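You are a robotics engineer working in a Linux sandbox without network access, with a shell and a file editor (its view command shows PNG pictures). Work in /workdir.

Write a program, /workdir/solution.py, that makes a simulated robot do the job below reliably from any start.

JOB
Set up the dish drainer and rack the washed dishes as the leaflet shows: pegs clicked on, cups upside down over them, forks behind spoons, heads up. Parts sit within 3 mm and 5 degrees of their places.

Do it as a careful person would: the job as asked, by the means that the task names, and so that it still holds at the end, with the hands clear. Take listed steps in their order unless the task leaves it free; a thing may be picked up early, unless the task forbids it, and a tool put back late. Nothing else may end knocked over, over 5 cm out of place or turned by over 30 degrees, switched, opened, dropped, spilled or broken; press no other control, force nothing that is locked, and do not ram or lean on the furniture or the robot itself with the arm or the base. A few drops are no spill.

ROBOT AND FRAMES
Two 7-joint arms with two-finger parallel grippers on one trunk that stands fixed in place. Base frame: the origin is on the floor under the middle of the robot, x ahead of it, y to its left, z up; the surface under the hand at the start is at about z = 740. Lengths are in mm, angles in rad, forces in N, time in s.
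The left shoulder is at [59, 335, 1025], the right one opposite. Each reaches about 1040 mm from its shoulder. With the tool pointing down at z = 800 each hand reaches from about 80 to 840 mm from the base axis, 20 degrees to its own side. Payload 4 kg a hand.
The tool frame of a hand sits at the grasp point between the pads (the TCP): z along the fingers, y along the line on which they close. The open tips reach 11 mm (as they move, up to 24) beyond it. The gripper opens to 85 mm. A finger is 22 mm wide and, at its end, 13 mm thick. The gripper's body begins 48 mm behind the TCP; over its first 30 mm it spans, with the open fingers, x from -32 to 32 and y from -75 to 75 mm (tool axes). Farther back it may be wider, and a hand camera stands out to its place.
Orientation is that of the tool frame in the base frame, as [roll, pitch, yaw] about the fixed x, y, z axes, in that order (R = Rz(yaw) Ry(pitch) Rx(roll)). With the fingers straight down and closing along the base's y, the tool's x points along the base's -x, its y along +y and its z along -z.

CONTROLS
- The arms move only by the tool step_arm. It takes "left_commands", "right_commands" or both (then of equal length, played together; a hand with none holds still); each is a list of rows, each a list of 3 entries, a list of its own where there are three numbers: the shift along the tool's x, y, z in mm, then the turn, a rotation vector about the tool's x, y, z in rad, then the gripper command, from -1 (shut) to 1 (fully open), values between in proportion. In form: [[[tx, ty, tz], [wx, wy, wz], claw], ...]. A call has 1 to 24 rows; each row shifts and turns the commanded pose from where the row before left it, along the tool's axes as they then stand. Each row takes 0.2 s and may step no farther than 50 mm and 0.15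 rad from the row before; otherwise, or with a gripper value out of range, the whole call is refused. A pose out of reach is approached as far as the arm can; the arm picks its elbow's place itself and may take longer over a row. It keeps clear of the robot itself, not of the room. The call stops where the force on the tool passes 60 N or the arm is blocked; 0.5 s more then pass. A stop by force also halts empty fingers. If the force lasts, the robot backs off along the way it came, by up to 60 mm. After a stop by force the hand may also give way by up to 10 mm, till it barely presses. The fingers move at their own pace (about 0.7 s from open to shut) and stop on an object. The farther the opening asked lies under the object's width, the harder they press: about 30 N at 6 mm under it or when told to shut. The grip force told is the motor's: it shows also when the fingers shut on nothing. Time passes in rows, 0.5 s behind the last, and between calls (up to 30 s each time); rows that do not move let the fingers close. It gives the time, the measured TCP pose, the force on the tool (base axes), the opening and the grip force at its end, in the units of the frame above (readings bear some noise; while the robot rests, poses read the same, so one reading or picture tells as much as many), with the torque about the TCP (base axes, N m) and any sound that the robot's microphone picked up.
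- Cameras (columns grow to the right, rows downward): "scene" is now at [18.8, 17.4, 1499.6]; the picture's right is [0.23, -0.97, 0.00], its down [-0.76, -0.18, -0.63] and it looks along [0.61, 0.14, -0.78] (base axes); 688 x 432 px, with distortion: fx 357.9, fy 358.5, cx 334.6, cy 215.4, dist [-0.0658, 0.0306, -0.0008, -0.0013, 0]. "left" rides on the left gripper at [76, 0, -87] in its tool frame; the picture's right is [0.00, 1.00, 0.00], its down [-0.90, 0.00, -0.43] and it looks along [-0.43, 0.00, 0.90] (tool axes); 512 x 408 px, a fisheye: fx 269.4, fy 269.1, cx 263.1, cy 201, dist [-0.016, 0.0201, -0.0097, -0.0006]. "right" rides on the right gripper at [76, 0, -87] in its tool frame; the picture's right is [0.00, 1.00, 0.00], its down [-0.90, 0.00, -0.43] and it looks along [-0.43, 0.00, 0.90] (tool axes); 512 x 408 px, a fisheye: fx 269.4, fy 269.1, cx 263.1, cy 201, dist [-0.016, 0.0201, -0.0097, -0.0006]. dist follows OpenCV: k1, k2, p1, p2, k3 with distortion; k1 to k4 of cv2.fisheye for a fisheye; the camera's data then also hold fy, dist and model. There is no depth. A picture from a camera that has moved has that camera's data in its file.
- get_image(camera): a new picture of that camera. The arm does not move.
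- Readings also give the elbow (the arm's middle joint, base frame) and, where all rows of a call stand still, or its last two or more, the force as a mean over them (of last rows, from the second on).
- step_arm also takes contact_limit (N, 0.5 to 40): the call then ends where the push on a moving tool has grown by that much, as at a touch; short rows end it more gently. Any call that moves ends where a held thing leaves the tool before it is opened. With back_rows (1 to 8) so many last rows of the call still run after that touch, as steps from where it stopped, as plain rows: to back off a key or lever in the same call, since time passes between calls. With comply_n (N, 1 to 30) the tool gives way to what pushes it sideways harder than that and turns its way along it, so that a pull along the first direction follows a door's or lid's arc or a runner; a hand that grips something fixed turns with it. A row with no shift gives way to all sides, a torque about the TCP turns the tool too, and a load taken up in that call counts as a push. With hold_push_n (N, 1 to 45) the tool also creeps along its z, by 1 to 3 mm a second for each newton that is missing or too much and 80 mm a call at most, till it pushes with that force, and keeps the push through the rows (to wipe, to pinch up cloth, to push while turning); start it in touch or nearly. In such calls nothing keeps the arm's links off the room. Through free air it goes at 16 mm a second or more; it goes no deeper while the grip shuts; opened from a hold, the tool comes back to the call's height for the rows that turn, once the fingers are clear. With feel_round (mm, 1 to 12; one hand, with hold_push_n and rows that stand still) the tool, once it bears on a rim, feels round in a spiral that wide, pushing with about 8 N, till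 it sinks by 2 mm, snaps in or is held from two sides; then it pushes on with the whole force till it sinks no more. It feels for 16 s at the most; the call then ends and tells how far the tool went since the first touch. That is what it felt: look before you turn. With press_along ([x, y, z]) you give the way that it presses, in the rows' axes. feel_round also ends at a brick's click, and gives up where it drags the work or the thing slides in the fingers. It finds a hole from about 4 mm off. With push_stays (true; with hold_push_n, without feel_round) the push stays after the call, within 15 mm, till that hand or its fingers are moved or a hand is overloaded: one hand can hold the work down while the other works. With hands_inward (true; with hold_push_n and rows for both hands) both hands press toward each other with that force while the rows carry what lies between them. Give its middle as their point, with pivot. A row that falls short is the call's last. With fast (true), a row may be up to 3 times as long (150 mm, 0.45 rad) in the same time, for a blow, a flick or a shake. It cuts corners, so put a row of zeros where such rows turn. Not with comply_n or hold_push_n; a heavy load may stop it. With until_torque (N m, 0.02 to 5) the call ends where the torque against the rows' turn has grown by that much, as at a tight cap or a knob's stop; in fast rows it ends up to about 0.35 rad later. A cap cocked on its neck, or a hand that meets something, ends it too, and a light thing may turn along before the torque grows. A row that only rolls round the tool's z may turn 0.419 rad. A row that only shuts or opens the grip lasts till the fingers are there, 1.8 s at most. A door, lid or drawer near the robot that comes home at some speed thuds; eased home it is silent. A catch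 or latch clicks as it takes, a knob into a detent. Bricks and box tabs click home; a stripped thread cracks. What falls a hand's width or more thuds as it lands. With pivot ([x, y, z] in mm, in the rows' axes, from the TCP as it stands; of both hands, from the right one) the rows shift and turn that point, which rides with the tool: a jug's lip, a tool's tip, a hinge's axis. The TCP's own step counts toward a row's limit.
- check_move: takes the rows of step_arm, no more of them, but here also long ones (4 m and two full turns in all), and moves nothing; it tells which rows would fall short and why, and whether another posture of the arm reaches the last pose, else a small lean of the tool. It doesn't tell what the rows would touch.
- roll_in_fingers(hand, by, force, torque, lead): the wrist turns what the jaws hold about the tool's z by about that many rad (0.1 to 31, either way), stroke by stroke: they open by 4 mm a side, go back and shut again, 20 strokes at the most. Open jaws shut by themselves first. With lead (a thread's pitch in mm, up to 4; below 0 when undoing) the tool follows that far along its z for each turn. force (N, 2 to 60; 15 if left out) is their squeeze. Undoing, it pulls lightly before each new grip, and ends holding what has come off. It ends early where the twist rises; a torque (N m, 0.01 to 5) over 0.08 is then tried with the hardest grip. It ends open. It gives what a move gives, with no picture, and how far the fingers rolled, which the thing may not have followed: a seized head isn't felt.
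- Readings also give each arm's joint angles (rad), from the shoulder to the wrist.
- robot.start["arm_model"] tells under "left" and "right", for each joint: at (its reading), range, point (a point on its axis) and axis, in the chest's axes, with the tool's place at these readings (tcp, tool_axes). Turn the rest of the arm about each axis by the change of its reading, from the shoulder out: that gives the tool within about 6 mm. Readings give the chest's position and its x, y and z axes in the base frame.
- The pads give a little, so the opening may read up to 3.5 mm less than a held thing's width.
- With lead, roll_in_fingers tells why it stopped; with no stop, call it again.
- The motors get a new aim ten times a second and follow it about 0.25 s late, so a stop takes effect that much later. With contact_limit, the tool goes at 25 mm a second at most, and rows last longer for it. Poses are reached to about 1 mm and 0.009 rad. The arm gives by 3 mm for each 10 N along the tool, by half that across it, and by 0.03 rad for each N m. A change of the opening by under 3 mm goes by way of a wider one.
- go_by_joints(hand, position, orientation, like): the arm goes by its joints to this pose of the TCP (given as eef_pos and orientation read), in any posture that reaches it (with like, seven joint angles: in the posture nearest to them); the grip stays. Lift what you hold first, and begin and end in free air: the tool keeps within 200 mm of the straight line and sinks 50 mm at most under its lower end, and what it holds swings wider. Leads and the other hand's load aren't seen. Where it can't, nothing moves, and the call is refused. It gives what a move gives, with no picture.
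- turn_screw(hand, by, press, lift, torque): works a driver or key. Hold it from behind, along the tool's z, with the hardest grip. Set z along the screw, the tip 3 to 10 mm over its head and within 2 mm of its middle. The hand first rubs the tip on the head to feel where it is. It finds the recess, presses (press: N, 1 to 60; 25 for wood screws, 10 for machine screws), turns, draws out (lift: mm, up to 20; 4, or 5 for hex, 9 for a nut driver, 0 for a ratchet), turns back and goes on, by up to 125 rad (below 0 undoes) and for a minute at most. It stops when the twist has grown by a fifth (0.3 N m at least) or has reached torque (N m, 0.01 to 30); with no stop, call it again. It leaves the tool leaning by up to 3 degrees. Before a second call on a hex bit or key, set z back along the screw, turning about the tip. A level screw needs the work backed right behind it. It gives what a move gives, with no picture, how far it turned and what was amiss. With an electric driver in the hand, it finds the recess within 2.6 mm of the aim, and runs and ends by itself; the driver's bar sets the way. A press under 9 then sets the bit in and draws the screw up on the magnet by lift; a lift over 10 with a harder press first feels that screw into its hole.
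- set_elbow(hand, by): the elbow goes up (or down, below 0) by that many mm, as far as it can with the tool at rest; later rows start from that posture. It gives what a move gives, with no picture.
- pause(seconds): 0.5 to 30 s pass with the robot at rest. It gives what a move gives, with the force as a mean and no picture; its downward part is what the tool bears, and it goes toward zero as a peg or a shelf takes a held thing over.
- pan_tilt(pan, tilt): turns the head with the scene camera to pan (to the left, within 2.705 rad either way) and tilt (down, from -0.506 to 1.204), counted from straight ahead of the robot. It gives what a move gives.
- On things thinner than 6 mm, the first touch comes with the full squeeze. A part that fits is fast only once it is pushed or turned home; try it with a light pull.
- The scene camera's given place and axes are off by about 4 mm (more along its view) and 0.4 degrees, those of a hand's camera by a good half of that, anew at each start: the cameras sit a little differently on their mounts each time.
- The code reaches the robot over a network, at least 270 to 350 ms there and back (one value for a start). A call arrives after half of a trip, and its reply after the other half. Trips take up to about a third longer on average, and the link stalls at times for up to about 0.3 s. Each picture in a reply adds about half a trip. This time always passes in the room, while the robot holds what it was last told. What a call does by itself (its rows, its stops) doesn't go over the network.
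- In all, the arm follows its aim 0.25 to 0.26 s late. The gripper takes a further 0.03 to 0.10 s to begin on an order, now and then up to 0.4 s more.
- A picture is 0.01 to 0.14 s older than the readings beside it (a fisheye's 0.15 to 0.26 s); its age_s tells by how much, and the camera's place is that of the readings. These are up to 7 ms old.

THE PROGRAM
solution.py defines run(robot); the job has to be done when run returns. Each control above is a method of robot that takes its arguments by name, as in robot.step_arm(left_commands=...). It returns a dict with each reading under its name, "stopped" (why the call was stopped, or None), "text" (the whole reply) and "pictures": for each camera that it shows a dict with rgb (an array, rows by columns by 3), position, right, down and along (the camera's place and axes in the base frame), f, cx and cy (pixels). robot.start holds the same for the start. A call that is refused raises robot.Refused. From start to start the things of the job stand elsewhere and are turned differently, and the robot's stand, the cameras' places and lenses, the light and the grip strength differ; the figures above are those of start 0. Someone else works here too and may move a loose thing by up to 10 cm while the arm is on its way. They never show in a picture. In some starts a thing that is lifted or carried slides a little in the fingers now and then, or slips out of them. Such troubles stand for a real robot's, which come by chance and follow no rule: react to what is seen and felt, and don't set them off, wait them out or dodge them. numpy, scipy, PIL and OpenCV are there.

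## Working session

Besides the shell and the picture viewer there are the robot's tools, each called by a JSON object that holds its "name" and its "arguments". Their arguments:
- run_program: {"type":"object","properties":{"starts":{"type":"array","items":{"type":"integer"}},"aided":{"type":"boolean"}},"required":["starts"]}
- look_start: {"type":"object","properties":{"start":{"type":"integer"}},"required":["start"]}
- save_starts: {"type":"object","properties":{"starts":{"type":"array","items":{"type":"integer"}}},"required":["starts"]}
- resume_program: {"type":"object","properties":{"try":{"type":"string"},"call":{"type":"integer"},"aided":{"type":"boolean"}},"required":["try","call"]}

Start 0 reads:
time_s: 0.0
left_eef_pos: [482.5, 250.4, 1009.0]
left_orientation: [-3.142, 0.0, -3.142]
left_wrist_force: [0.5, 0.1, -0.4]
left_wrist_torque: [0.0, 0.02, 0.02]
left_opening: 85.1
left_grip_force: 0.0
left_joint angles: [-0.143, 0.363, -0.459, 1.578, 0.168, 1.241, 2.798]
left_elbow: [204.4, 359.7, 1421.0]
right_eef_pos: [510.3, -187.2, 1022.3]
right_orientation: [-3.141, 0.0, 3.141]
right_wrist_force: [-0.2, -0.4, -0.6]
right_wrist_torque: [-0.01, -0.01, 0.0]
right_opening: 85.3
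right_grip_force: 0.0
right_joint angles: [-0.183, 0.532, -0.813, 1.393, 0.386, 1.379, 2.508]
right_elbow: [262.1, -373.2, 1390.8]
chest position: [-0.1, 0.0, 1024.8]
chest axes: [[1.0, 0.0, 0.0], [0.0, 1.0, 0.0], [0.0, 0.0, 1.0]]
head pan, tilt: [0.229, 0.89]
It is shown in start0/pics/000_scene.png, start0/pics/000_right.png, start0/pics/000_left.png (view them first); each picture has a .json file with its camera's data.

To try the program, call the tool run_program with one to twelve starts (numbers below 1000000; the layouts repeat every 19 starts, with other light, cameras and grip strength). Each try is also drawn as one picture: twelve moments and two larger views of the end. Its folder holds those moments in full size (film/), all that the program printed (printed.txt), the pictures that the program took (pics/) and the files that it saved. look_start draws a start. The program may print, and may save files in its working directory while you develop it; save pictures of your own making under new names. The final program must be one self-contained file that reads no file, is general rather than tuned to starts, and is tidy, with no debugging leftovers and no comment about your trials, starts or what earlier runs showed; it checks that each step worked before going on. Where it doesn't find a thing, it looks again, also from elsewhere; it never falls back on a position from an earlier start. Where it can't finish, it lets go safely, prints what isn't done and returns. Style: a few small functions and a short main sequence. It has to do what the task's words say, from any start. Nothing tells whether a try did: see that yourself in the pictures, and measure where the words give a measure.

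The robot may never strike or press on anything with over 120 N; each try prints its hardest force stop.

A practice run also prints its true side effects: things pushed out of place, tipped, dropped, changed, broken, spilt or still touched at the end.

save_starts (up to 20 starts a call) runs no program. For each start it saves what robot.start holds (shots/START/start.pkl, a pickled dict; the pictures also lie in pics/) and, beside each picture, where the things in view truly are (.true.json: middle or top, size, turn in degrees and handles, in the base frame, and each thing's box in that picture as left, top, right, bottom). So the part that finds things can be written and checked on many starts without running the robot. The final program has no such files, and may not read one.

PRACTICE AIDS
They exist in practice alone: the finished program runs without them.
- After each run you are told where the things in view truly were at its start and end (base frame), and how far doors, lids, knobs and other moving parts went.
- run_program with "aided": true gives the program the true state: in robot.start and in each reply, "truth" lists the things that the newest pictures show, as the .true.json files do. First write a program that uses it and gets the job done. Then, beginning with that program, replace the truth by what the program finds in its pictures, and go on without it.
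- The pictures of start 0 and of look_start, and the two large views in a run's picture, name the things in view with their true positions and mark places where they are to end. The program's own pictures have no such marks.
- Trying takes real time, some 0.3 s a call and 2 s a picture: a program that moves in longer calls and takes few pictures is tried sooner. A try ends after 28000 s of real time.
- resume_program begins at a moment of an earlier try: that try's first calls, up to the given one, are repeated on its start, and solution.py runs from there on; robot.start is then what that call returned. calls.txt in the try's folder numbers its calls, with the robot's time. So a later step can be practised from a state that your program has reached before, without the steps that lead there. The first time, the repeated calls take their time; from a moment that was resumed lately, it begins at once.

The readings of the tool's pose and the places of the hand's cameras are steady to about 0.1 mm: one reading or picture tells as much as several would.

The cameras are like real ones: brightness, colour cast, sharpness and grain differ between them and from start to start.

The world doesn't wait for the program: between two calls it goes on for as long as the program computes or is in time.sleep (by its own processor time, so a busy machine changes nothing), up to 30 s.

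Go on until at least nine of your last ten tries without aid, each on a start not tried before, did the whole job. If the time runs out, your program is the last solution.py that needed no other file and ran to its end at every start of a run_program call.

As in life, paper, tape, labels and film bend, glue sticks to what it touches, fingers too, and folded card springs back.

```bash
cd /workdir; ls -laR . | head -50; cat start0/pics/*.json; nproc; free -g
```

```text
.:
total 16
drwxr-xr-x  4 agent agent 4096 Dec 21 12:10 .
drwxr-xr-x 22 root  root  4096 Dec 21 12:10 ..
drwxr-xr-x  2 agent agent 4096 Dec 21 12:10 pics
drwxr-xr-x  3 agent agent 4096 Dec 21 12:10 start0

./pics:
total 8
drwxr-xr-x 2 agent agent 4096 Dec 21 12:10 .
drwxr-xr-x 4 agent agent 4096 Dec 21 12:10 ..

./start0:
total 12
drwxr-xr-x 3 agent agent 4096 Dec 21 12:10 .
drwxr-xr-x 4 agent agent 4096 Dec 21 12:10 ..
drwxr-xr-x 2 agent agent 4096 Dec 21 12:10 pics

./start0/pics:
total 1004
drwxr-xr-x 2 agent agent   4096 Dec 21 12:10 .
drwxr-xr-x 3 agent agent   4096 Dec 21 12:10 ..
-rw-r--r-- 1 agent agent    270 Jan  1  1970 000_left.json
-rw-r--r-- 1 agent agent 302688 Jan  1  1970 000_left.png
-rw-r--r-- 1 agent agent    271 Jan  1  1970 000_right.json
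-rw-r--r-- 1 agent agent 290026 Jan  1  1970 000_right.png
-rw-r--r-- 1 agent agent    273 Jan  1  1970 000_scene.json
-rw-r--r-- 1 agent agent 411757 Jan  1  1970 000_scene.png
{"position": [406.1, 251.2, 1095.4], "right": [0.0012, 1.0, 0.0007], "down": [0.9025, -0.0014, 0.4307], "along": [0.4307, 0.0001, -0.9025], "f": 269.4, "cx": 263.1, "cy": 201.0, "fy": 269.1, "dist": [-0.016, 0.0201, -0.0097, -0.0006], "model": "fisheye", "age_s": 0.253}{"position": [435.3, -187.3, 1108.6], "right": [0.0012, 1.0, 0.0012], "down": [0.9026, -0.0016, 0.4305], "along": [0.4305, 0.0005, -0.9026], "f": 269.4, "cx": 263.1, "cy": 201.0, "fy": 269.1, "dist": [-0.016, 0.0201, -0.0097, -0.0006], "model": "fisheye", "age_s": 0.231}{"position": [18.8, 17.4, 1499.6], "right": [0.2263, -0.9741, 0.0], "down": [-0.7575, -0.176, -0.6287], "along": [0.6124, 0.1423, -0.7777], "f": 357.9, "cx": 334.6, "cy": 215.4, "fy": 358.5, "dist": [-0.0658, 0.0306, -0.0008, -0.0013, 0], "model": "radial", "age_s": 0.048}2
               total        used        free      shared  buff/cache   available
Mem:               3           0           3           0           0           3
Swap:              0           0           0
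```

View /workdir/start0/pics/000_scene.png

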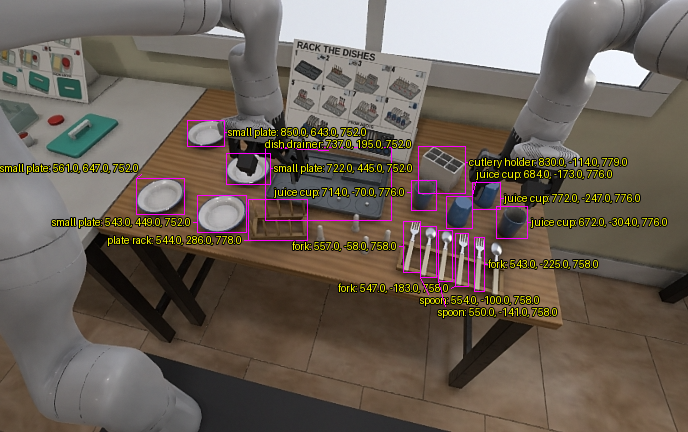

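View /workdir/start0/pics/000_right.png

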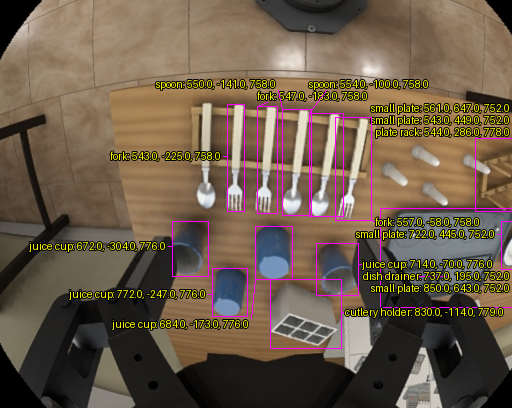

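View /workdir/start0/pics/000_left.png

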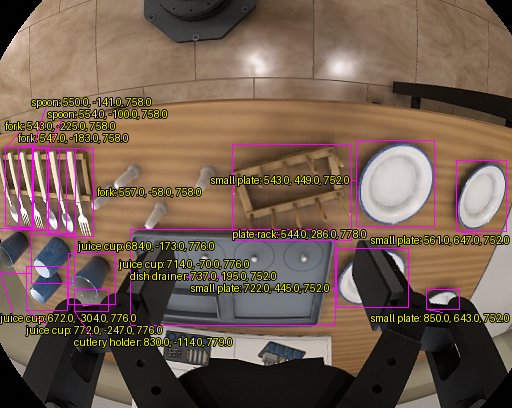

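{"name": "save_starts", "arguments": {"starts": [0,1,2,3,4,5,6,7,8,9,10,11,12,13,14,15,16,17,18]}}

```text
shots/0: start.pkl, pics/000_scene.true.json, pics/000_right.true.json, pics/000_left.true.json
shots/1: start.pkl, pics/000_scene.true.json, pics/000_right.true.json, pics/000_left.true.json
shots/2: start.pkl, pics/000_scene.true.json, pics/000_right.true.json, pics/000_left.true.json
shots/3: start.pkl, pics/000_scene.true.json, pics/000_right.true.json, pics/000_left.true.json
shots/4: start.pkl, pics/000_scene.true.json, pics/000_right.true.json, pics/000_left.true.json
shots/5: start.pkl, pics/000_scene.true.json, pics/000_right.true.json, pics/000_left.true.json
shots/6: start.pkl, pics/000_scene.true.json, pics/000_right.true.json, pics/000_left.true.json
shots/7: start.pkl, pics/000_scene.true.json, pics/000_right.true.json, pics/000_left.true.json
shots/8: start.pkl, pics/000_scene.true.json, pics/000_right.true.json, pics/000_left.true.json
shots/9: start.pkl, pics/000_scene.true.json, pics/000_right.true.json, pics/000_left.true.json
shots/10: start.pkl, pics/000_scene.true.json, pics/000_right.true.json, pics/000_left.true.json
shots/11: start.pkl, pics/000_scene.true.json, pics/000_right.true.json, pics/000_left.true.json
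shots/12: start.pkl, pics/000_scene.true.json, pics/000_right.true.json, pics/000_left.true.json
shots/13: start.pkl, pics/000_scene.true.json, pics/000_right.true.json, pics/000_left.true.json
shots/14: start.pkl, pics/000_scene.true.json, pics/000_right.true.json, pics/000_left.true.json
shots/15: start.pkl, pics/000_scene.true.json, pics/000_right.true.json, pics/000_left.true.json
shots/16: start.pkl, pics/000_scene.true.json, pics/000_right.true.json, pics/000_left.true.json
shots/17: start.pkl, pics/000_scene.true.json, pics/000_right.true.json, pics/000_left.true.json
shots/18: start.pkl, pics/000_scene.true.json, pics/000_right.true.json, pics/000_left.true.json
```

{"name": "look_start", "arguments": {"start": 1}}

```text
time_s: 0.0
left_eef_pos: [434.1, 151.4, 1048.3]
left_orientation: [3.141, 0.0, -3.14]
left_wrist_force: [-0.7, 0.1, -1.0]
left_wrist_torque: [0.0, 0.0, -0.01]
left_opening: 85.0
left_grip_force: 0.0
left_joint angles: [-0.019, 0.326, -0.639, 1.527, 0.197, 1.353, 2.505]
left_elbow: [189.5, 339.5, 1423.1]
right_eef_pos: [468.0, -276.5, 1040.4]
right_orientation: [3.141, 0.002, 3.142]
right_wrist_force: [0.4, 0.5, -0.1]
right_wrist_torque: [0.01, -0.03, -0.02]
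right_opening: 85.2
right_grip_force: 0.0
right_joint angles: [-0.693, 0.639, -1.433, 1.548, 0.634, 1.506, 2.389]
right_elbow: [242.6, -494.5, 1366.2]
chest position: [0.1, 0.0, 1024.8]
chest axes: [[1.0, 0.0004, 0.0], [-0.0004, 1.0, 0.0], [0.0, 0.0, 1.0]]
head pan, tilt: [0.195, 1.056]
pictures: runs/002_start1/pics/000_scene.png, runs/002_start1/pics/000_right.png, runs/002_start1/pics/000_left.png
```

```bash
cd /workdir; ls shots/0 shots/0/pics; cat shots/0/pics/000_scene.true.json; echo; python3 -c "
import pickle
d=pickle.load(open('shots/0/start.pkl','rb'))
for k,v in d.items():
    if k=='pictures':
        for c,p in v.items(): print(c,{a:(b if a!='rgb' else b.shape) for a,b in p.items()})
    else: print(k,':',v)
"; python3 -c "import cv2,scipy,numpy,sys;print(cv2.__version__,scipy.__version__,numpy.__version__,sys.version)"; pip list 2>/dev/null
```

```text
shots/0:
pics
start.pkl

shots/0/pics:
000_left.json
000_left.png
000_left.true.json
000_right.json
000_right.png
000_right.true.json
000_scene.json
000_scene.png
000_scene.true.json
{"time_s": 0.0, "things": [{"name": "dish drainer", "centre": [737.0, 195.0, 752.0], "size": [330.0, 220.0, 24.0], "yaw": -90.0, "tilt": 0, "foot_top_z": [740.0, 764.0], "box": [265, 147, 391, 220]}, {"name": "plate rack", "centre": [544.0, 286.0, 778.0], "size": [144.0, 76.0, 76.0], "yaw": -75.0, "tilt": 0, "foot_top_z": [740.0, 816.0], "box": [248, 199, 307, 240]}, {"name": "small plate", "centre": [543.0, 449.0, 752.0], "size": [130.0, 130.0, 24.0], "yaw": -88.0, "tilt": 0, "foot_top_z": [740.0, 764.0], "box": [197, 195, 246, 232]}, {"name": "small plate", "centre": [561.0, 647.0, 752.0], "size": [130.0, 130.0, 24.0], "yaw": 21.0, "tilt": 0, "foot_top_z": [740.0, 764.0], "box": [136, 178, 184, 214]}, {"name": "small plate",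 "centre": [722.0, 445.0, 752.0], "size": [130.0, 130.0, 24.0], "yaw": -90.0, "tilt": 0, "foot_top_z": [740.0, 764.0], "box": [226, 153, 270, 184]}, {"name": "small plate", "centre": [850.0, 643.0, 752.0], "size": [130.0, 130.0, 24.0], "yaw": 45.0, "tilt": 0, "foot_top_z": [740.0, 764.0], "box": [187, 120, 224, 146]}, {"name": "juice cup", "centre": [714.0, -70.0, 776.0], "size": [58.0, 57.0, 72.0], "yaw": -116.0, "tilt": 0, "foot_top_z": [740.0, 812.0], "box": [411, 180, 436, 210]}, {"name": "juice cup", "centre": [684.0, -173.0, 776.0], "size": [58.0, 57.0, 72.0], "yaw": -93.0, "tilt": 180, "foot_top_z": [740.0, 812.0], "box": [446, 196, 472, 228]}, {"name": "juice cup", "centre": [672.0, -304.0, 776.0], "size": [58.0, 57.0, 72.0], "yaw": -102.0, "tilt": 0, "foot_top_z": [740.0, 812.0], "box": [496, 206, 527, 238]}, {"name": "juice cup", "centre": [772.0, -247.0, 776.0], "size": [58.0, 57.0, 72.0], "yaw": -79.0, "tilt": 180, "foot_top_z": [740.0, 812.0], "box": [472, 182, 500, 209]}, {"name": "cutlery holder", "centre": [830.0, -114.0, 779.0], "size": [106.0, 58.0, 78.0], "yaw": 60.0, "tilt": 0, "foot_top_z": [740.0, 818.0], "box": [418, 146, 465, 193]}, {"name": "fork", "centre": [557.0, -58.0, 758.0], "size": [21.0, 8.0, 155.0], "yaw": 85.0, "tilt": 90, "foot_top_z": [754.0, 762.0], "box": [403, 221, 420, 272]}, {"name": "fork", "centre": [547.0, -183.0, 758.0], "size": [21.0, 8.0, 155.0], "yaw": 85.0, "tilt": 90, "foot_top_z": [754.0, 762.0], "box": [455, 233, 468, 286]}, {"name": "fork", "centre": [543.0, -225.0, 758.0], "size": [21.0, 8.0, 155.0], "yaw": 85.0, "tilt": 90, "foot_top_z": [754.0, 762.0], "box": [474, 237, 484, 291]}, {"name": "spoon", "centre": [554.0, -100.0, 758.0], "size": [26.0, 8.0, 155.0], "yaw": 85.0, "tilt": 90, "foot_top_z": [754.0, 762.0],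 "box": [420, 226, 436, 277]}, {"name": "spoon", "centre": [550.0, -141.0, 758.0], "size": [26.0, 8.0, 155.0], "yaw": 85.0, "tilt": 90, "foot_top_z": [754.0, 762.0], "box": [438, 230, 452, 281]}]}
stopped : None
text : time_s: 0.0
left_eef_pos: [482.5, 250.4, 1009.0]
left_orientation: [-3.142, 0.0, -3.142]
left_wrist_force: [0.5, 0.1, -0.4]
left_wrist_torque: [0.0, 0.02, 0.02]
left_opening: 85.1
left_grip_force: 0.0
left_joint angles: [-0.143, 0.363, -0.459, 1.578, 0.168, 1.241, 2.798]
left_elbow: [204.4, 359.7, 1421.0]
right_eef_pos: [510.3, -187.2, 1022.3]
right_orientation: [-3.141, 0.0, 3.141]
right_wrist_force: [-0.2, -0.4, -0.6]
right_wrist_torque: [-0.01, -0.01, 0.0]
right_opening: 85.3
right_grip_force: 0.0
right_joint angles: [-0.183, 0.532, -0.813, 1.393, 0.386, 1.379, 2.508]
right_elbow: [262.1, -373.2, 1390.8]
chest position: [-0.1, 0.0, 1024.8]
chest axes: [[1.0, 0.0, 0.0], [0.0, 1.0, 0.0], [0.0, 0.0, 1.0]]
head pan, tilt: [0.229, 0.89]
time_s : 0.0
left_eef_pos : [482.5, 250.4, 1009.0]
left_orientation : [-3.142, 0.0, -3.142]
left_wrist_force : [0.5, 0.1, -0.4]
left_wrist_torque : [0.0, 0.02, 0.02]
left_opening : 85.1
left_grip_force : 0.0
left_joint angles : [-0.143, 0.363, -0.459, 1.578, 0.168, 1.241, 2.798]
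left_elbow : [204.4, 359.7, 1421.0]
right_eef_pos : [510.3, -187.2, 1022.3]
right_orientation : [-3.141, 0.0, 3.141]
right_wrist_force : [-0.2, -0.4, -0.6]
right_wrist_torque : [-0.01, -0.01, 0.0]
right_opening : 85.3
right_grip_force : 0.0
right_joint angles : [-0.183, 0.532, -0.813, 1.393, 0.386, 1.379, 2.508]
right_elbow : [262.1, -373.2, 1390.8]
chest position : [-0.1, 0.0, 1024.8]
chest axes : [[1.0, 0.0, 0.0], [0.0, 1.0, 0.0], [0.0, 0.0, 1.0]]
head pan, tilt : [0.229, 0.89]
scene {'position': array([  18.8,   17.4, 1499.6]), 'right': array([ 0.2263, -0.9741,  0.    ]), 'down': array([-0.7575, -0.176 , -0.6287]), 'along': array([ 0.6124,  0.1423, -0.7777]), 'f': 357.9, 'cx': 334.6, 'cy': 215.4, 'fy': 358.5, 'dist': array([-0.0658,  0.0306, -0.0008, -0.0013,  0.    ]), 'model': 'radial', 'age_s': 0.048, 'rgb': (432, 688, 3)}
right {'position': array([ 435.3, -187.3, 1108.6]), 'right': array([0.0012, 1.    , 0.0012]), 'down': array([ 0.9026, -0.0016,  0.4305]), 'along': array([ 4.305e-01,  5.000e-04, -9.026e-01]), 'f': 269.4, 'cx': 263.1, 'cy': 201.0, 'fy': 269.1, 'dist': array([-0.016 ,  0.0201, -0.0097, -0.0006]), 'model': 'fisheye', 'age_s': 0.231, 'rgb': (408, 512, 3)}
left {'position': array([ 406.1,  251.2, 1095.4]), 'right': array([1.2e-03, 1.0e+00, 7.0e-04]), 'down': array([ 0.9025, -0.0014,  0.4307]), 'along': array([ 4.307e-01,  1.000e-04, -9.025e-01]), 'f': 269.4, 'cx': 263.1, 'cy': 201.0, 'fy': 269.1, 'dist': array([-0.016 ,  0.0201, -0.0097, -0.0006]), 'model': 'fisheye', 'age_s': 0.253, 'rgb': (408, 512, 3)}
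arm_model : {'left': {'at': [-0.14364, 0.3625, -0.45955, 1.5769, 0.16703, 1.24093, 2.79741], 'range': [[-3.05433, 3.05433], [-2.19911, 2.19911], [-3.05433, 3.05433], [0.03491, 2.53073], [-3.05433, 3.05433], [-2.04204, 2.04204], [-3.05433, 3.05433]], 'point': [[60.0, 330.0, -128.4], [59.2, 335.3, 0.0], [132.2, 352.3, 196.7], [204.2, 357.0, 394.4], [388.1, 284.4, 328.0], [482.4, 250.4, 293.7], [482.4, 250.2, 126.2]], 'axis': [[0.0, 0.0, -1.0], [-0.1432, 0.9897, 0.0], [0.351, 0.0508, 0.935], [0.2821, 0.9464, -0.1573], [0.8907, -0.3193, -0.3236], [0.3374, 0.9414, 0.0], [0.0003, -0.0001, -1.0]], 'slides': [False, False, False, False, False, False, False], 'tcp': [482.4, 250.2, -15.8], 'tool_axes': [[-1.0, -0.0001, -0.0003], [-0.0001, 1.0, -0.0001], [0.0003, -0.0001, -1.0]]}, 'right': {'at': [-0.18239, 0.53285, -0.8135, 1.3933, 0.38554, 1.37811, 2.50734], 'range': [[-3.05433, 3.05433], [-2.19911, 2.19911], [-3.05433, 3.05433], [0.03491, 2.53073], [-3.05433, 3.05433], [-2.04204, 2.04204], [-3.05433, 3.05433]], 'point': [[60.0, -330.0, -128.4], [59.0, -335.3, 0.0], [163.0, -360.9, 181.2], [264.9, -375.3, 364.8], [426.6, -249.1, 327.3], [510.2, -187.3, 307.0], [510.2, -187.2, 139.5]], 'axis': [[0.0, 0.0, 1.0], [0.1814, 0.9834, 0.0], [-0.4995, 0.0922, -0.8614], [-0.491, 0.7891, 0.3691], [-0.7907, -0.5815, 0.1914], [-0.5925, 0.8056, 0.0], [0.0, -0.0001, 1.0]], 'slides': [False, False, False, False, False, False, False], 'tcp': [510.2, -187.2, -2.5], 'tool_axes': [[-1.0, 0.0001, 0.0], [0.0001, 1.0, 0.0001], [0.0, 0.0001, -1.0]]}}
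4.12.0 1.16.1 2.3.5 3.13.15 (main, Aug  5 2026, 12:25:43) [GCC 15.3.0]
```

View /workdir/runs/002_start1/pics/000_scene.png

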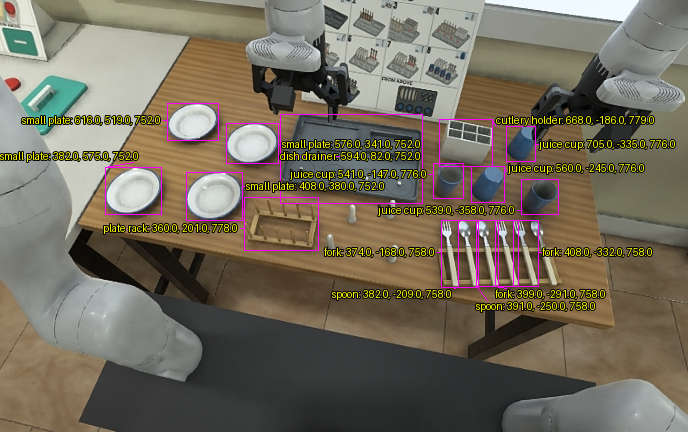

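```bash
cd /workdir; mkdir -p dev out; cat > dev/mos.py <<'E'
import pickle,cv2,numpy as np,json
ims=[pickle.load(open(f'shots/{i}/start.pkl','rb'))['pictures']['scene']['rgb'] for i in range(19)]
ims.append(np.zeros_like(ims[0]))
for k in range(0,20,6):
    s=ims[k:k+6]
    while len(s)<6: s.append(np.zeros_like(ims[0]))
    m=np.vstack([np.hstack(s[j:j+2]) for j in (0,2,4)])
    cv2.imwrite(f'out/mos{k//6}.png',m[...,::-1])
for i in range(19):
    d=pickle.load(open(f'shots/{i}/start.pkl','rb'))
    print('START',i,d['left_eef_pos'],d['right_eef_pos'],d['head pan, tilt'],d['chest position'])
    seen={}
    for c in ('scene','left','right'):
        for t in json.load(open(f'shots/{i}/pics/000_{c}.true.json'))['things']:
            seen[(t['name'],tuple(t['centre']))]=t
    for k in sorted(seen):
        t=seen[k]
        if i<3 or t['name'] in('dish drainer','plate rack','cutlery holder') or t['name'] not in ('fork','spoon','juice cup','small plate'):
            print('  ',t['name'],t['centre'],t['size'],t['yaw'],t['tilt'],{a:b for a,b in t.items() if a not in('name','centre','size','yaw','tilt','box','foot_top_z')})
E
python3 dev/mos.py
```

```text
START 0 [482.5, 250.4, 1009.0] [510.3, -187.2, 1022.3] [0.229, 0.89] [-0.1, 0.0, 1024.8]
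   cutlery holder [830.0, -114.0, 779.0] [106.0, 58.0, 78.0] 60.0 0 {}
   dish drainer [737.0, 195.0, 752.0] [330.0, 220.0, 24.0] -90.0 0 {}
   fork [543.0, -225.0, 758.0] [21.0, 8.0, 155.0] 85.0 90 {}
   fork [547.0, -183.0, 758.0] [21.0, 8.0, 155.0] 85.0 90 {}
   fork [557.0, -58.0, 758.0] [21.0, 8.0, 155.0] 85.0 90 {}
   juice cup [672.0, -304.0, 776.0] [58.0, 57.0, 72.0] -102.0 0 {}
   juice cup [684.0, -173.0, 776.0] [58.0, 57.0, 72.0] -93.0 180 {}
   juice cup [714.0, -70.0, 776.0] [58.0, 57.0, 72.0] -116.0 0 {}
   juice cup [772.0, -247.0, 776.0] [58.0, 57.0, 72.0] -79.0 180 {}
   plate rack [544.0, 286.0, 778.0] [144.0, 76.0, 76.0] -75.0 0 {}
   small plate [543.0, 449.0, 752.0] [130.0, 130.0, 24.0] -88.0 0 {}
   small plate [561.0, 647.0, 752.0] [130.0, 130.0, 24.0] 21.0 0 {}
   small plate [722.0, 445.0, 752.0] [130.0, 130.0, 24.0] -90.0 0 {}
   small plate [850.0, 643.0, 752.0] [130.0, 130.0, 24.0] 45.0 0 {}
   spoon [550.0, -141.0, 758.0] [26.0, 8.0, 155.0] 85.0 90 {}
   spoon [554.0, -100.0, 758.0] [26.0, 8.0, 155.0] 85.0 90 {}
START 1 [434.1, 151.4, 1048.3] [468.0, -276.5, 1040.4] [0.195, 1.056] [0.1, 0.0, 1024.8]
   cutlery holder [668.0, -186.0, 779.0] [106.0, 58.0, 78.0] 87.0 0 {}
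   dish drainer [594.0, 82.0, 752.0] [330.0, 220.0, 24.0] -89.0 0 {}
   fork [374.0, -168.0, 758.0] [21.0, 8.0, 155.0] 102.0 90 {}
   fork [399.0, -291.0, 758.0] [21.0, 8.0, 155.0] 102.0 90 {}
   fork [408.0, -332.0, 758.0] [21.0, 8.0, 155.0] 102.0 90 {}
   juice cup [539.0, -358.0, 776.0] [58.0, 57.0, 72.0] -91.0 0 {}
   juice cup [541.0, -147.0, 776.0] [58.0, 57.0, 72.0] -150.0 0 {}
   juice cup [560.0, -245.0, 776.0] [58.0, 57.0, 72.0] -106.0 180 {}
   juice cup [705.0, -335.0, 776.0] [58.0, 57.0, 72.0] -58.0 180 {}
   plate rack [360.0, 201.0, 778.0] [144.0, 76.0, 76.0] -87.0 0 {}
   small plate [382.0, 575.0, 752.0] [130.0, 130.0, 24.0] 15.0 0 {}
   small plate [408.0, 380.0, 752.0] [130.0, 130.0, 24.0] -170.0 0 {}
   small plate [576.0, 341.0, 752.0] [130.0, 130.0, 24.0] -87.0 0 {}
   small plate [616.0, 519.0, 752.0] [130.0, 130.0, 24.0] 82.0 0 {}
   spoon [382.0, -209.0, 758.0] [26.0, 8.0, 155.0] 102.0 90 {}
   spoon [391.0, -250.0, 758.0] [26.0, 8.0, 155.0] 102.0 90 {}
START 2 [511.0, 185.2, 1010.6] [480.0, -255.2, 1083.0] [0.293, 1.063] [-0.1, -0.3, 1024.9]
   cutlery holder [632.0, -132.0, 779.0] [106.0, 58.0, 78.0] 7.0 0 {}
   dish drainer [536.0, 111.0, 752.0] [330.0, 220.0, 24.0] -95.0 0 {}
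   fork [338.0, -291.0, 758.0] [21.0, 8.0, 155.0] 82.0 90 {}
   fork [344.0, -250.0, 758.0] [21.0, 8.0, 155.0] 82.0 90 {}
   fork [362.0, -125.0, 758.0] [21.0, 8.0, 155.0] 82.0 90 {}
   juice cup [491.0, -326.0, 776.0] [58.0, 57.0, 72.0] -96.0 0 {}
   juice cup [492.0, -225.0, 776.0] [58.0, 57.0, 72.0] -86.0 180 {}
   juice cup [499.0, -127.0, 776.0] [58.0, 57.0, 72.0] -90.0 0 {}
   juice cup [598.0, -302.0, 776.0] [58.0, 57.0, 72.0] -86.0 180 {}
   plate rack [336.0, 222.0, 778.0] [144.0, 76.0, 76.0] -97.0 0 {}
   small plate [386.0, 446.0, 752.0] [130.0, 130.0, 24.0] 175.0 0 {}
   small plate [427.0, 624.0, 752.0] [130.0, 130.0, 24.0] 71.0 0 {}
   small plate [589.0, 395.0, 752.0] [130.0, 130.0, 24.0] -34.0 0 {}
   small plate [714.0, 592.0, 752.0] [130.0, 130.0, 24.0] -120.0 0 {}
   spoon [350.0, -208.0, 758.0] [26.0, 8.0, 155.0] 82.0 90 {}
   spoon [356.0, -167.0, 758.0] [26.0, 8.0, 155.0] 82.0 90 {}
START 3 [506.2, 197.6, 1045.8] [537.5, -332.6, 1005.8] [0.407, 0.902] [0.1, 0.1, 1024.9]
   cutlery holder [789.0, -168.0, 779.0] [106.0, 58.0, 78.0] 49.0 0 {}
   dish drainer [592.0, 142.0, 752.0] [330.0, 220.0, 24.0] -90.0 0 {}
   plate rack [420.0, 224.0, 778.0] [144.0, 76.0, 76.0] -90.0 0 {}
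START 4 [523.8, 145.2, 1029.2] [485.6, -244.3, 988.6] [0.316, 1.1] [0.1, -0.0, 1024.8]
   cutlery holder [666.0, -112.0, 779.0] [106.0, 58.0, 78.0] -26.0 0 {}
   dish drainer [594.0, 137.0, 752.0] [330.0, 220.0, 24.0] -94.0 0 {}
   plate rack [407.0, 210.0, 778.0] [144.0, 76.0, 76.0] -93.0 0 {}
START 5 [435.7, 147.4, 1062.0] [459.7, -290.1, 1071.7] [0.236, 1.002] [-0.1, 0.1, 1024.9]
   cutlery holder [683.0, -191.0, 779.0] [106.0, 58.0, 78.0] 129.0 0 {}
   dish drainer [539.0, 124.0, 752.0] [330.0, 220.0, 24.0] -90.0 0 {}
   plate rack [354.0, 265.0, 778.0] [144.0, 76.0, 76.0] -91.0 0 {}
START 6 [542.4, 29.3, 1084.0] [546.7, -391.0, 1017.8] [-0.012, 0.89] [0.1, -0.1, 1024.9]
   cutlery holder [815.0, -286.0, 779.0] [106.0, 58.0, 78.0] 123.0 0 {}
   dish drainer [682.0, -32.0, 752.0] [330.0, 220.0, 24.0] -87.0 0 {}
   plate rack [484.0, 105.0, 778.0] [144.0, 76.0, 76.0] -91.0 0 {}
START 7 [376.1, -8.3, 999.7] [458.6, -427.3, 1027.5] [0.119, 1.066] [-0.0, -0.1, 1024.7]
   cutlery holder [627.0, -216.0, 779.0] [106.0, 58.0, 78.0] 59.0 0 {}
   dish drainer [491.0, 30.0, 752.0] [330.0, 220.0, 24.0] -92.0 0 {}
   plate rack [307.0, 118.0, 778.0] [144.0, 76.0, 76.0] -91.0 0 {}
START 8 [533.6, 103.1, 1024.6] [476.7, -261.4, 1046.2] [0.052, 0.873] [-0.1, -0.1, 1024.8]
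   cutlery holder [922.0, -281.0, 779.0] [106.0, 58.0, 78.0] -99.0 0 {}
   dish drainer [734.0, 60.0, 752.0] [330.0, 220.0, 24.0] -90.0 0 {}
   plate rack [525.0, 179.0, 778.0] [144.0, 76.0, 76.0] -69.0 0 {}
START 9 [530.2, 118.5, 995.7] [520.9, -349.6, 1001.3] [0.133, 0.929] [-0.2, 0.0, 1024.9]
   cutlery holder [823.0, -175.0, 779.0] [106.0, 58.0, 78.0] 51.0 0 {}
   dish drainer [630.0, 52.0, 752.0] [330.0, 220.0, 24.0] -92.0 0 {}
   plate rack [444.0, 188.0, 778.0] [144.0, 76.0, 76.0] -89.0 0 {}
START 10 [456.9, 51.0, 976.8] [493.0, -419.0, 997.6] [0.04, 0.901] [-0.0, -0.0, 1024.8]
   cutlery holder [929.0, -369.0, 779.0] [106.0, 58.0, 78.0] 94.0 0 {}
   dish drainer [654.0, 9.0, 752.0] [330.0, 220.0, 24.0] -91.0 0 {}
   plate rack [449.0, 114.0, 778.0] [144.0, 76.0, 76.0] -89.0 0 {}
START 11 [526.9, 133.4, 976.5] [498.6, -449.6, 1046.8] [0.155, 0.932] [0.1, 0.1, 1024.6]
   cutlery holder [864.0, -280.0, 779.0] [106.0, 58.0, 78.0] 88.0 0 {}
   dish drainer [661.0, 14.0, 752.0] [330.0, 220.0, 24.0] -99.0 0 {}
   plate rack [455.0, 120.0, 778.0] [144.0, 76.0, 76.0] -90.0 0 {}
START 12 [376.0, 17.1, 1056.3] [545.4, -513.5, 980.3] [0.126, 0.983] [0.0, 0.1, 1024.9]
   cutlery holder [675.0, -274.0, 779.0] [106.0, 58.0, 78.0] 95.0 0 {}
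   dish drainer [577.0, 18.0, 752.0] [330.0, 220.0, 24.0] -83.0 0 {}
   plate rack [391.0, 147.0, 778.0] [144.0, 76.0, 76.0] -93.0 0 {}
START 13 [439.1, 135.6, 1062.2] [446.7, -309.9, 1061.6] [0.161, 0.948] [-0.0, 0.1, 1024.6]
   cutlery holder [771.0, -214.0, 779.0] [106.0, 58.0, 78.0] -95.0 0 {}
   dish drainer [596.0, 81.0, 752.0] [330.0, 220.0, 24.0] -95.0 0 {}
   plate rack [398.0, 178.0, 778.0] [144.0, 76.0, 76.0] -100.0 0 {}
START 14 [437.3, 142.3, 1064.1] [543.5, -394.8, 998.6] [0.162, 0.908] [0.0, -0.0, 1024.7]
   cutlery holder [836.0, -227.0, 779.0] [106.0, 58.0, 78.0] -60.0 0 {}
   dish drainer [679.0, 91.0, 752.0] [330.0, 220.0, 24.0] -87.0 0 {}
   plate rack [482.0, 185.0, 778.0] [144.0, 76.0, 76.0] -79.0 0 {}
START 15 [451.3, 87.9, 1063.0] [470.5, -414.8, 1040.3] [0.182, 0.997] [0.0, -0.1, 1024.8]
   cutlery holder [691.0, -285.0, 779.0] [106.0, 58.0, 78.0] 20.0 0 {}
   dish drainer [554.0, 28.0, 752.0] [330.0, 220.0, 24.0] -89.0 0 {}
   plate rack [359.0, 149.0, 778.0] [144.0, 76.0, 76.0] -95.0 0 {}
START 16 [442.3, 126.3, 1083.3] [556.2, -375.6, 993.3] [0.08, 0.859] [-0.0, 0.1, 1024.8]
   cutlery holder [864.0, -287.0, 779.0] [106.0, 58.0, 78.0] 107.0 0 {}
   dish drainer [727.0, 26.0, 752.0] [330.0, 220.0, 24.0] -86.0 0 {}
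   plate rack [506.0, 113.0, 778.0] [144.0, 76.0, 76.0] -93.0 0 {}
START 17 [514.7, 173.7, 1028.0] [467.5, -277.2, 1010.6] [0.173, 1.073] [-0.0, 0.1, 1024.7]
   cutlery holder [454.0, -464.0, 779.0] [106.0, 58.0, 78.0] -98.0 0 {}
   dish drainer [546.0, 85.0, 752.0] [330.0, 220.0, 24.0] -87.0 0 {}
   plate rack [310.0, 180.0, 778.0] [144.0, 76.0, 76.0] -98.0 0 {}
START 18 [528.5, 126.4, 1009.1] [437.2, -322.6, 1070.4] [0.065, 0.904] [0.0, -0.0, 1024.7]
   cutlery holder [757.0, -232.0, 779.0] [106.0, 58.0, 78.0] 179.0 0 {}
   dish drainer [653.0, 26.0, 752.0] [330.0, 220.0, 24.0] -86.0 0 {}
   plate rack [475.0, 130.0, 778.0] [144.0, 76.0, 76.0] -89.0 0 {}
```

View /workdir/out/mos0.png

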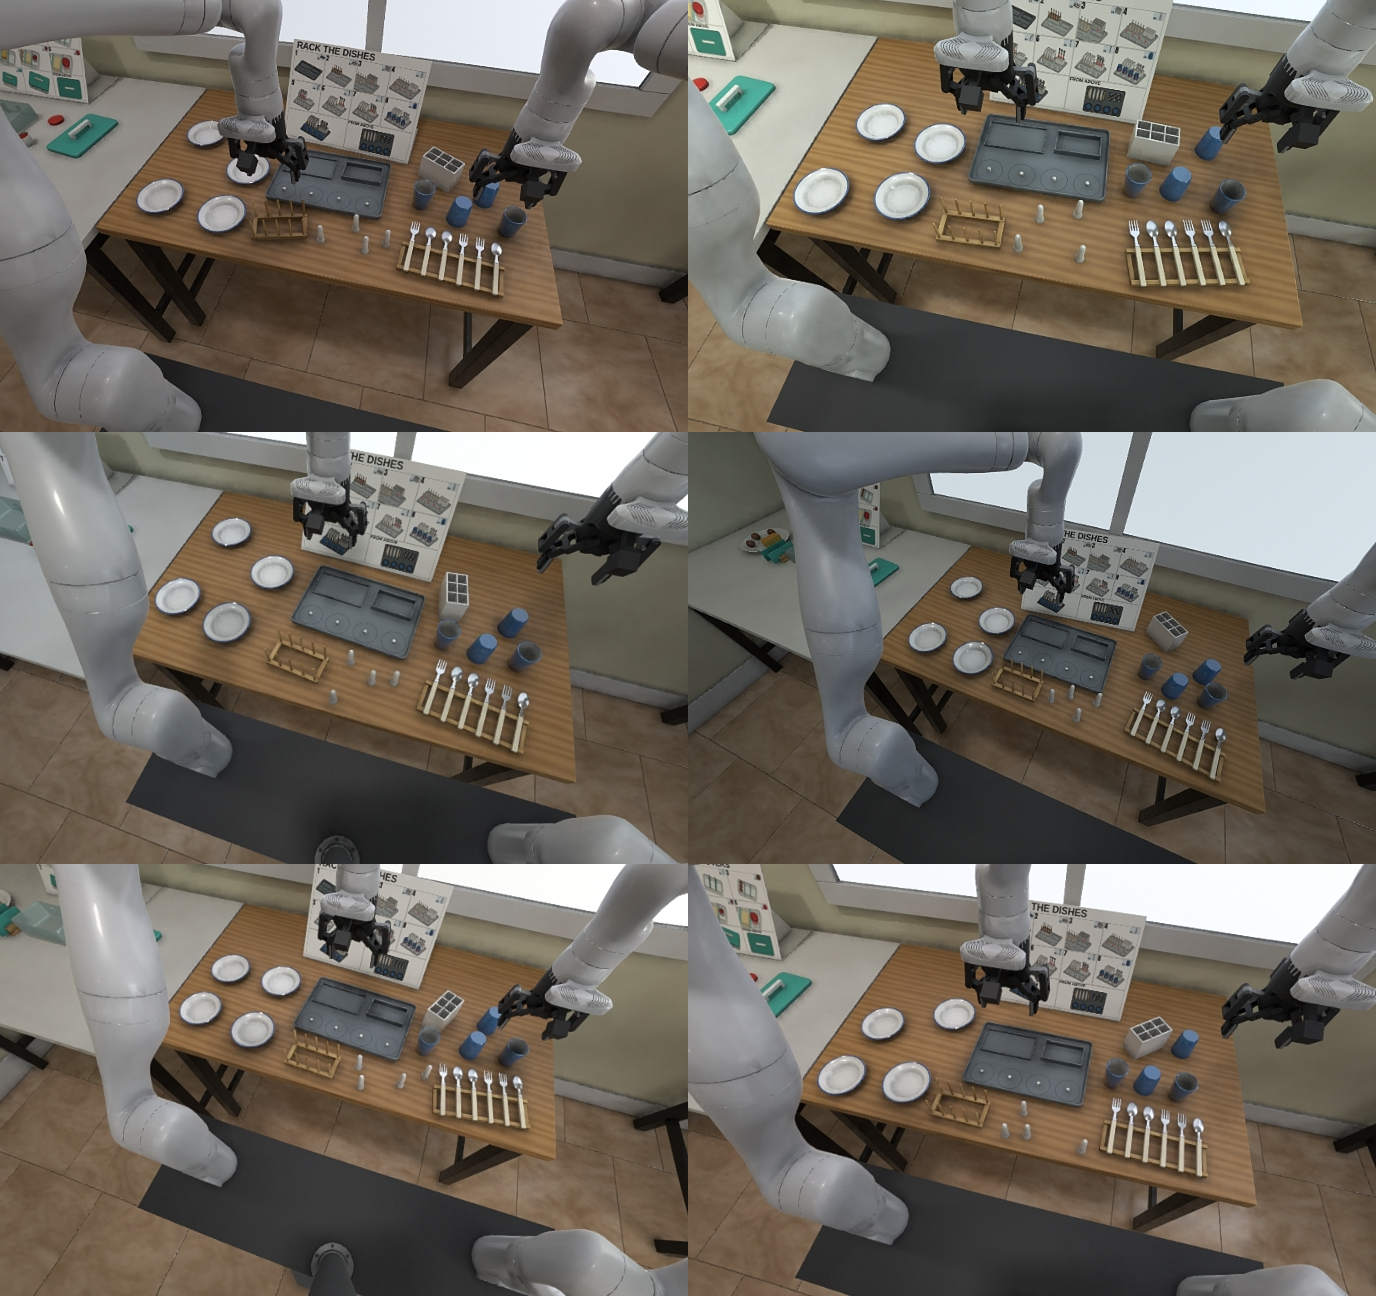

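```bash
cd /workdir; cat > dev/mos2.py <<'E'
import pickle,cv2,numpy as np,json,sys
sys.path.insert(0,'dev')
def proj(p,P):
    d=np.asarray(P,float)-p['position']
    x,y,z=d@p['right'],d@p['down'],d@p['along']
    k=p['dist']
    if p['model']=='fisheye':
        r=np.hypot(x,y); t=np.arctan2(r,z); td=t*(1+k[0]*t**2+k[1]*t**4+k[2]*t**6+k[3]*t**8)
        s=td/np.maximum(r,1e-9); u,v=x*s,y*s
    else:
        x,y=x/z,y/z; r2=x*x+y*y; s=1+k[0]*r2+k[1]*r2**2+k[4]*r2**3
        u=x*s+2*k[2]*x*y+k[3]*(r2+2*x*x); v=y*s+k[2]*(r2+2*y*y)+2*k[3]*x*y
    return np.stack([u*p['f']+p['cx'],v*p['fy']+p['cy']],-1)
ims=[]
for i in range(19):
    p=pickle.load(open(f'shots/{i}/start.pkl','rb'))['pictures']['scene']
    X,Y=np.meshgrid(np.arange(1050,150,-3.),np.arange(800,-650,-3.),indexing='ij')
    uv=proj(p,np.stack([X,Y,X*0+745],-1)).astype(np.float32)
    im=cv2.remap(p['rgb'],uv[...,0],uv[...,1],cv2.INTER_LINEAR)
    cv2.putText(im,str(i),(5,20),0,.7,(255,255,0),2)
    ims.append(im)
ims=ims[6:]+[ims[0]*0]*2
m=np.vstack([np.hstack(ims[j:j+3]) for j in range(0,15,3)])
cv2.imwrite('out/mosb.png',m[...,::-1])
E
python3 dev/mos2.py
```

```text
(no output)
```

View /workdir/out/mosb.png

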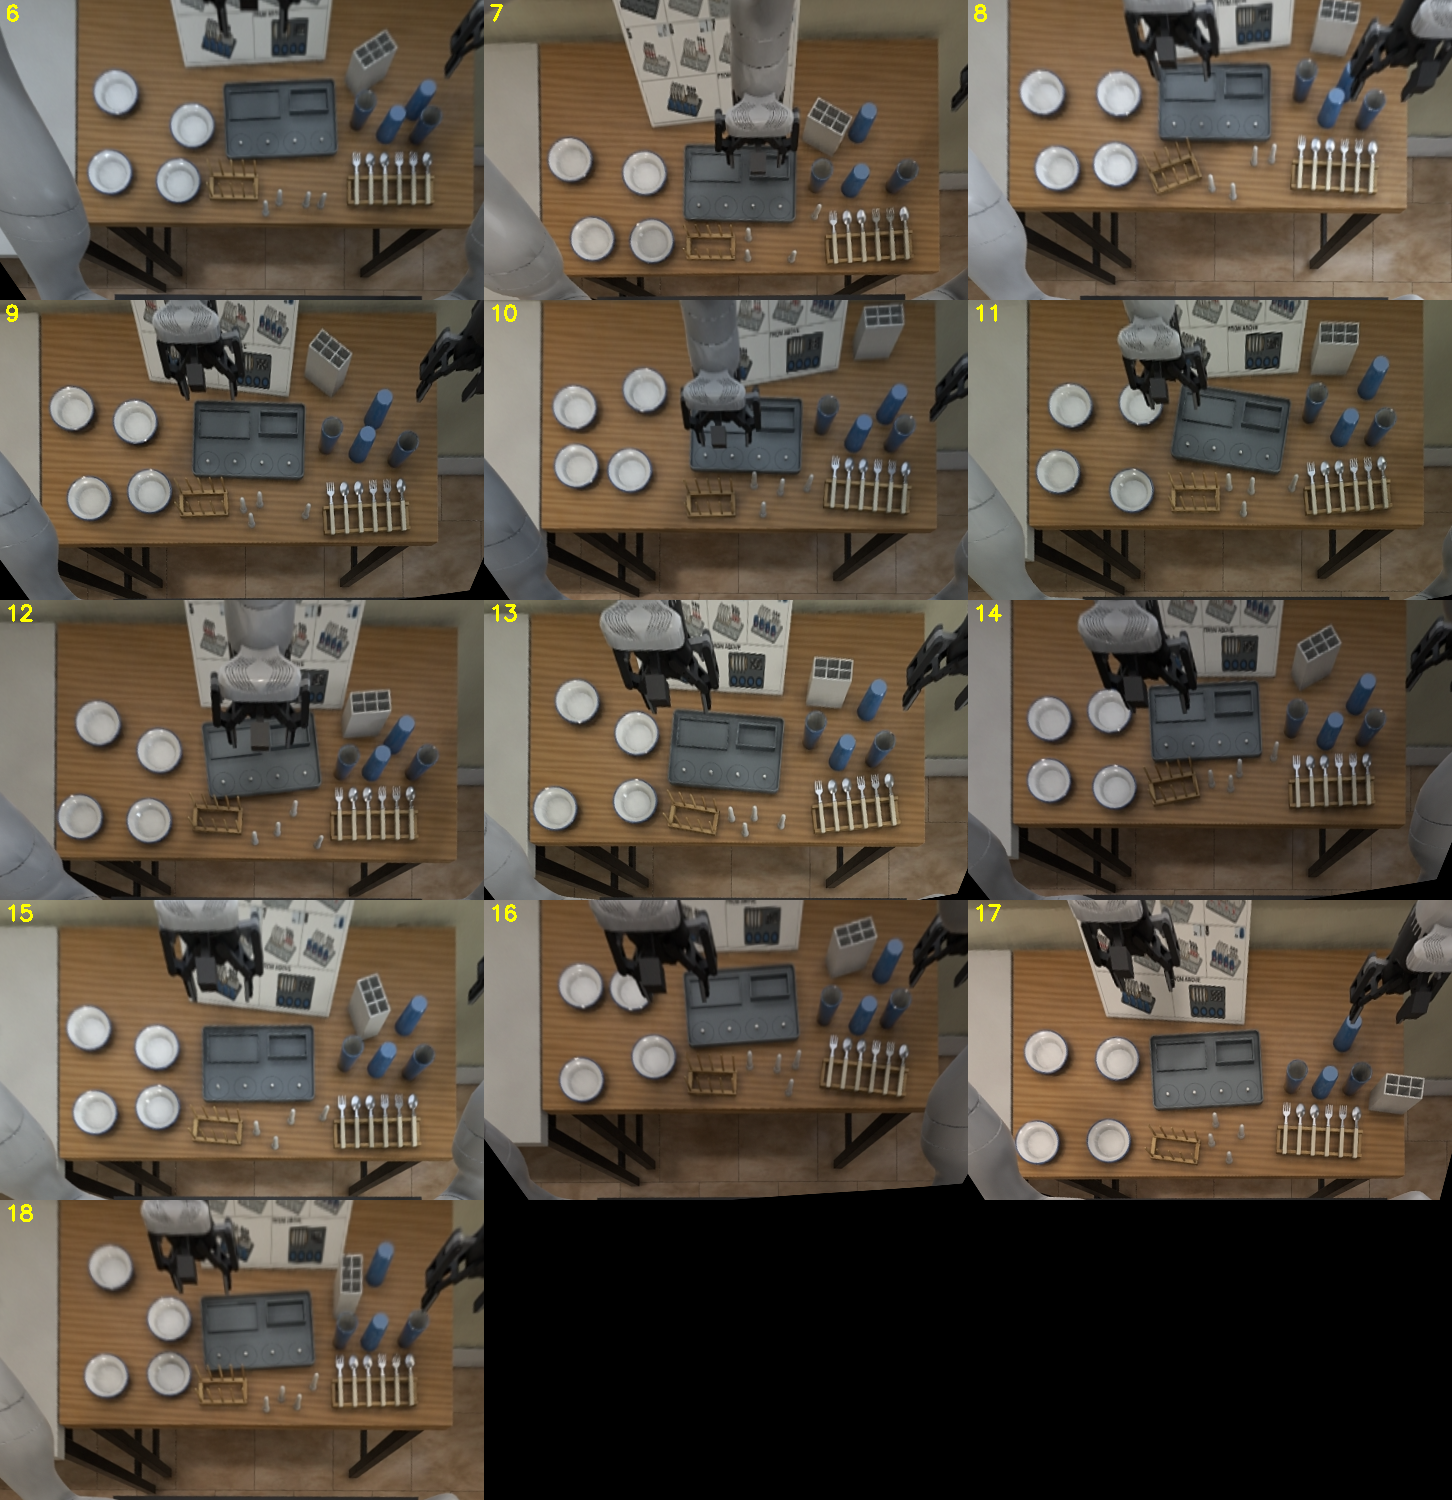

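```bash
cd /workdir; cat > dev/base.py <<'E'
import numpy as np, cv2, pickle
from scipy.spatial.transform import Rotation as Rot
def rot(axis,a): return Rot.from_rotvec(np.array(axis,float)*a).as_matrix()
DOWN=np.diag([-1.,1,-1])
def tool(yaw=0,pitch=0,roll=0):
    "deg. pitch: lean of fingers toward yaw direction"
    return rot([0,0,1],np.radians(yaw))@rot([0,1,0],-np.radians(pitch))@DOWN@rot([0,0,1],np.radians(roll))
class Arm:
    def __init__(s,robot,side):
        s.robot=robot; s.side=side; s.grip=1.; s.read(robot.start)
    def read(s,r):
        s.r=r
        if s.side+'_eef_pos' not in r: return r
        s.p=np.array(r[s.side+'_eef_pos'],float); s.R=Rot.from_euler('xyz',r[s.side+'_orientation']).as_matrix()
        s.F=np.array(r[s.side+'_wrist_force']); s.open=r[s.side+'_opening']; s.q=r.get(s.side+'_joint angles')
        return r
    def rows(s,p,R,step=45,turn=.14,p0=None,R0=None):
        p0=s.p if p0 is None else p0; R0=s.R if R0 is None else R0
        w=Rot.from_matrix(R0.T@R).as_rotvec(); d=np.asarray(p,float)-p0
        n=max(1,int(np.ceil(max(np.linalg.norm(d)/step,np.linalg.norm(w)/turn))))
        out=[]
        for i in range(n):
            Ri=R0@Rot.from_rotvec(w*i/n).as_matrix()
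            out.append([(Ri.T@d/n).tolist(),(w/n).tolist(),s.grip])
        return out
    def step(s,rows,**k):
        for i in range(0,len(rows),24):
            r=s.read(s.robot.step_arm(**{s.side+'_commands':rows[i:i+24]},**k))
            if r['stopped']: print('STOPPED',r['stopped']); break
        return r
    def go(s,p,R=None,step=45,turn=.14,**k):
        R=s.R if R is None else R
        r=s.step(s.rows(p,R,step,turn),**k)
        print(s.side,'go',np.round(p,1),'err',np.round(s.p-p,1),np.round(np.degrees(Rot.from_matrix(s.R@R.T).as_rotvec()),2),'F',s.F,'t',r['time_s'])
        return r
    def jaws(s,mm):
        s.grip=float(np.clip(mm/42.5-1,-1,1)); r=s.step([[[0,0,0],[0,0,0],s.grip]])
        print(s.side,'jaws',mm,'->',s.open,r[s.side+'_grip_force'],'t',r['time_s']); return r
    def pic(s,name=None):
        r=s.robot.get_image(camera=s.side); p=r['pictures'][s.side]
        if name: pickle.dump(dict(p,tcp=s.p,R=s.R,opening=s.open),open(name+'.pkl','wb'))
        return p
E
cat > dev/e1.py <<'E'
def run(robot):
    L=Arm(robot,'left'); R=Arm(robot,'right')
    r=L.go([450,130,1000],tool(0,0))
    print(r.keys(), r['text'], r['pictures'].keys() if 'pictures' in r else None)
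    r=robot.get_image(camera='left'); print(r.keys(), r['text'])
    L.go([560,130,960],tool(0,45)); L.pic('a')
    L.go([620,130,960],tool(0,45)); L.pic('b')
    L.go([630,210,990],tool(0,45)); L.pic('c')
    L.go([630,50,990],tool(0,45)); L.pic('d')
    L.go([620,50,900],tool(0,45)); L.pic('e')
    L.go([620,210,900],tool(0,45)); L.pic('f')
    L.go([500,130,960],tool(0,0))
    L.go([480,100,860],tool(0,-10));L.pic('g')
    L.go([480,-30,860],tool(0,-10));L.pic('h')
    L.go([310,120,880],tool(0,-10));L.pic('i')
    L.go([310,-20,840],tool(0,-10));L.pic('j')
E
cat dev/base.py dev/e1.py > solution.py
```

```text
(no output)
```

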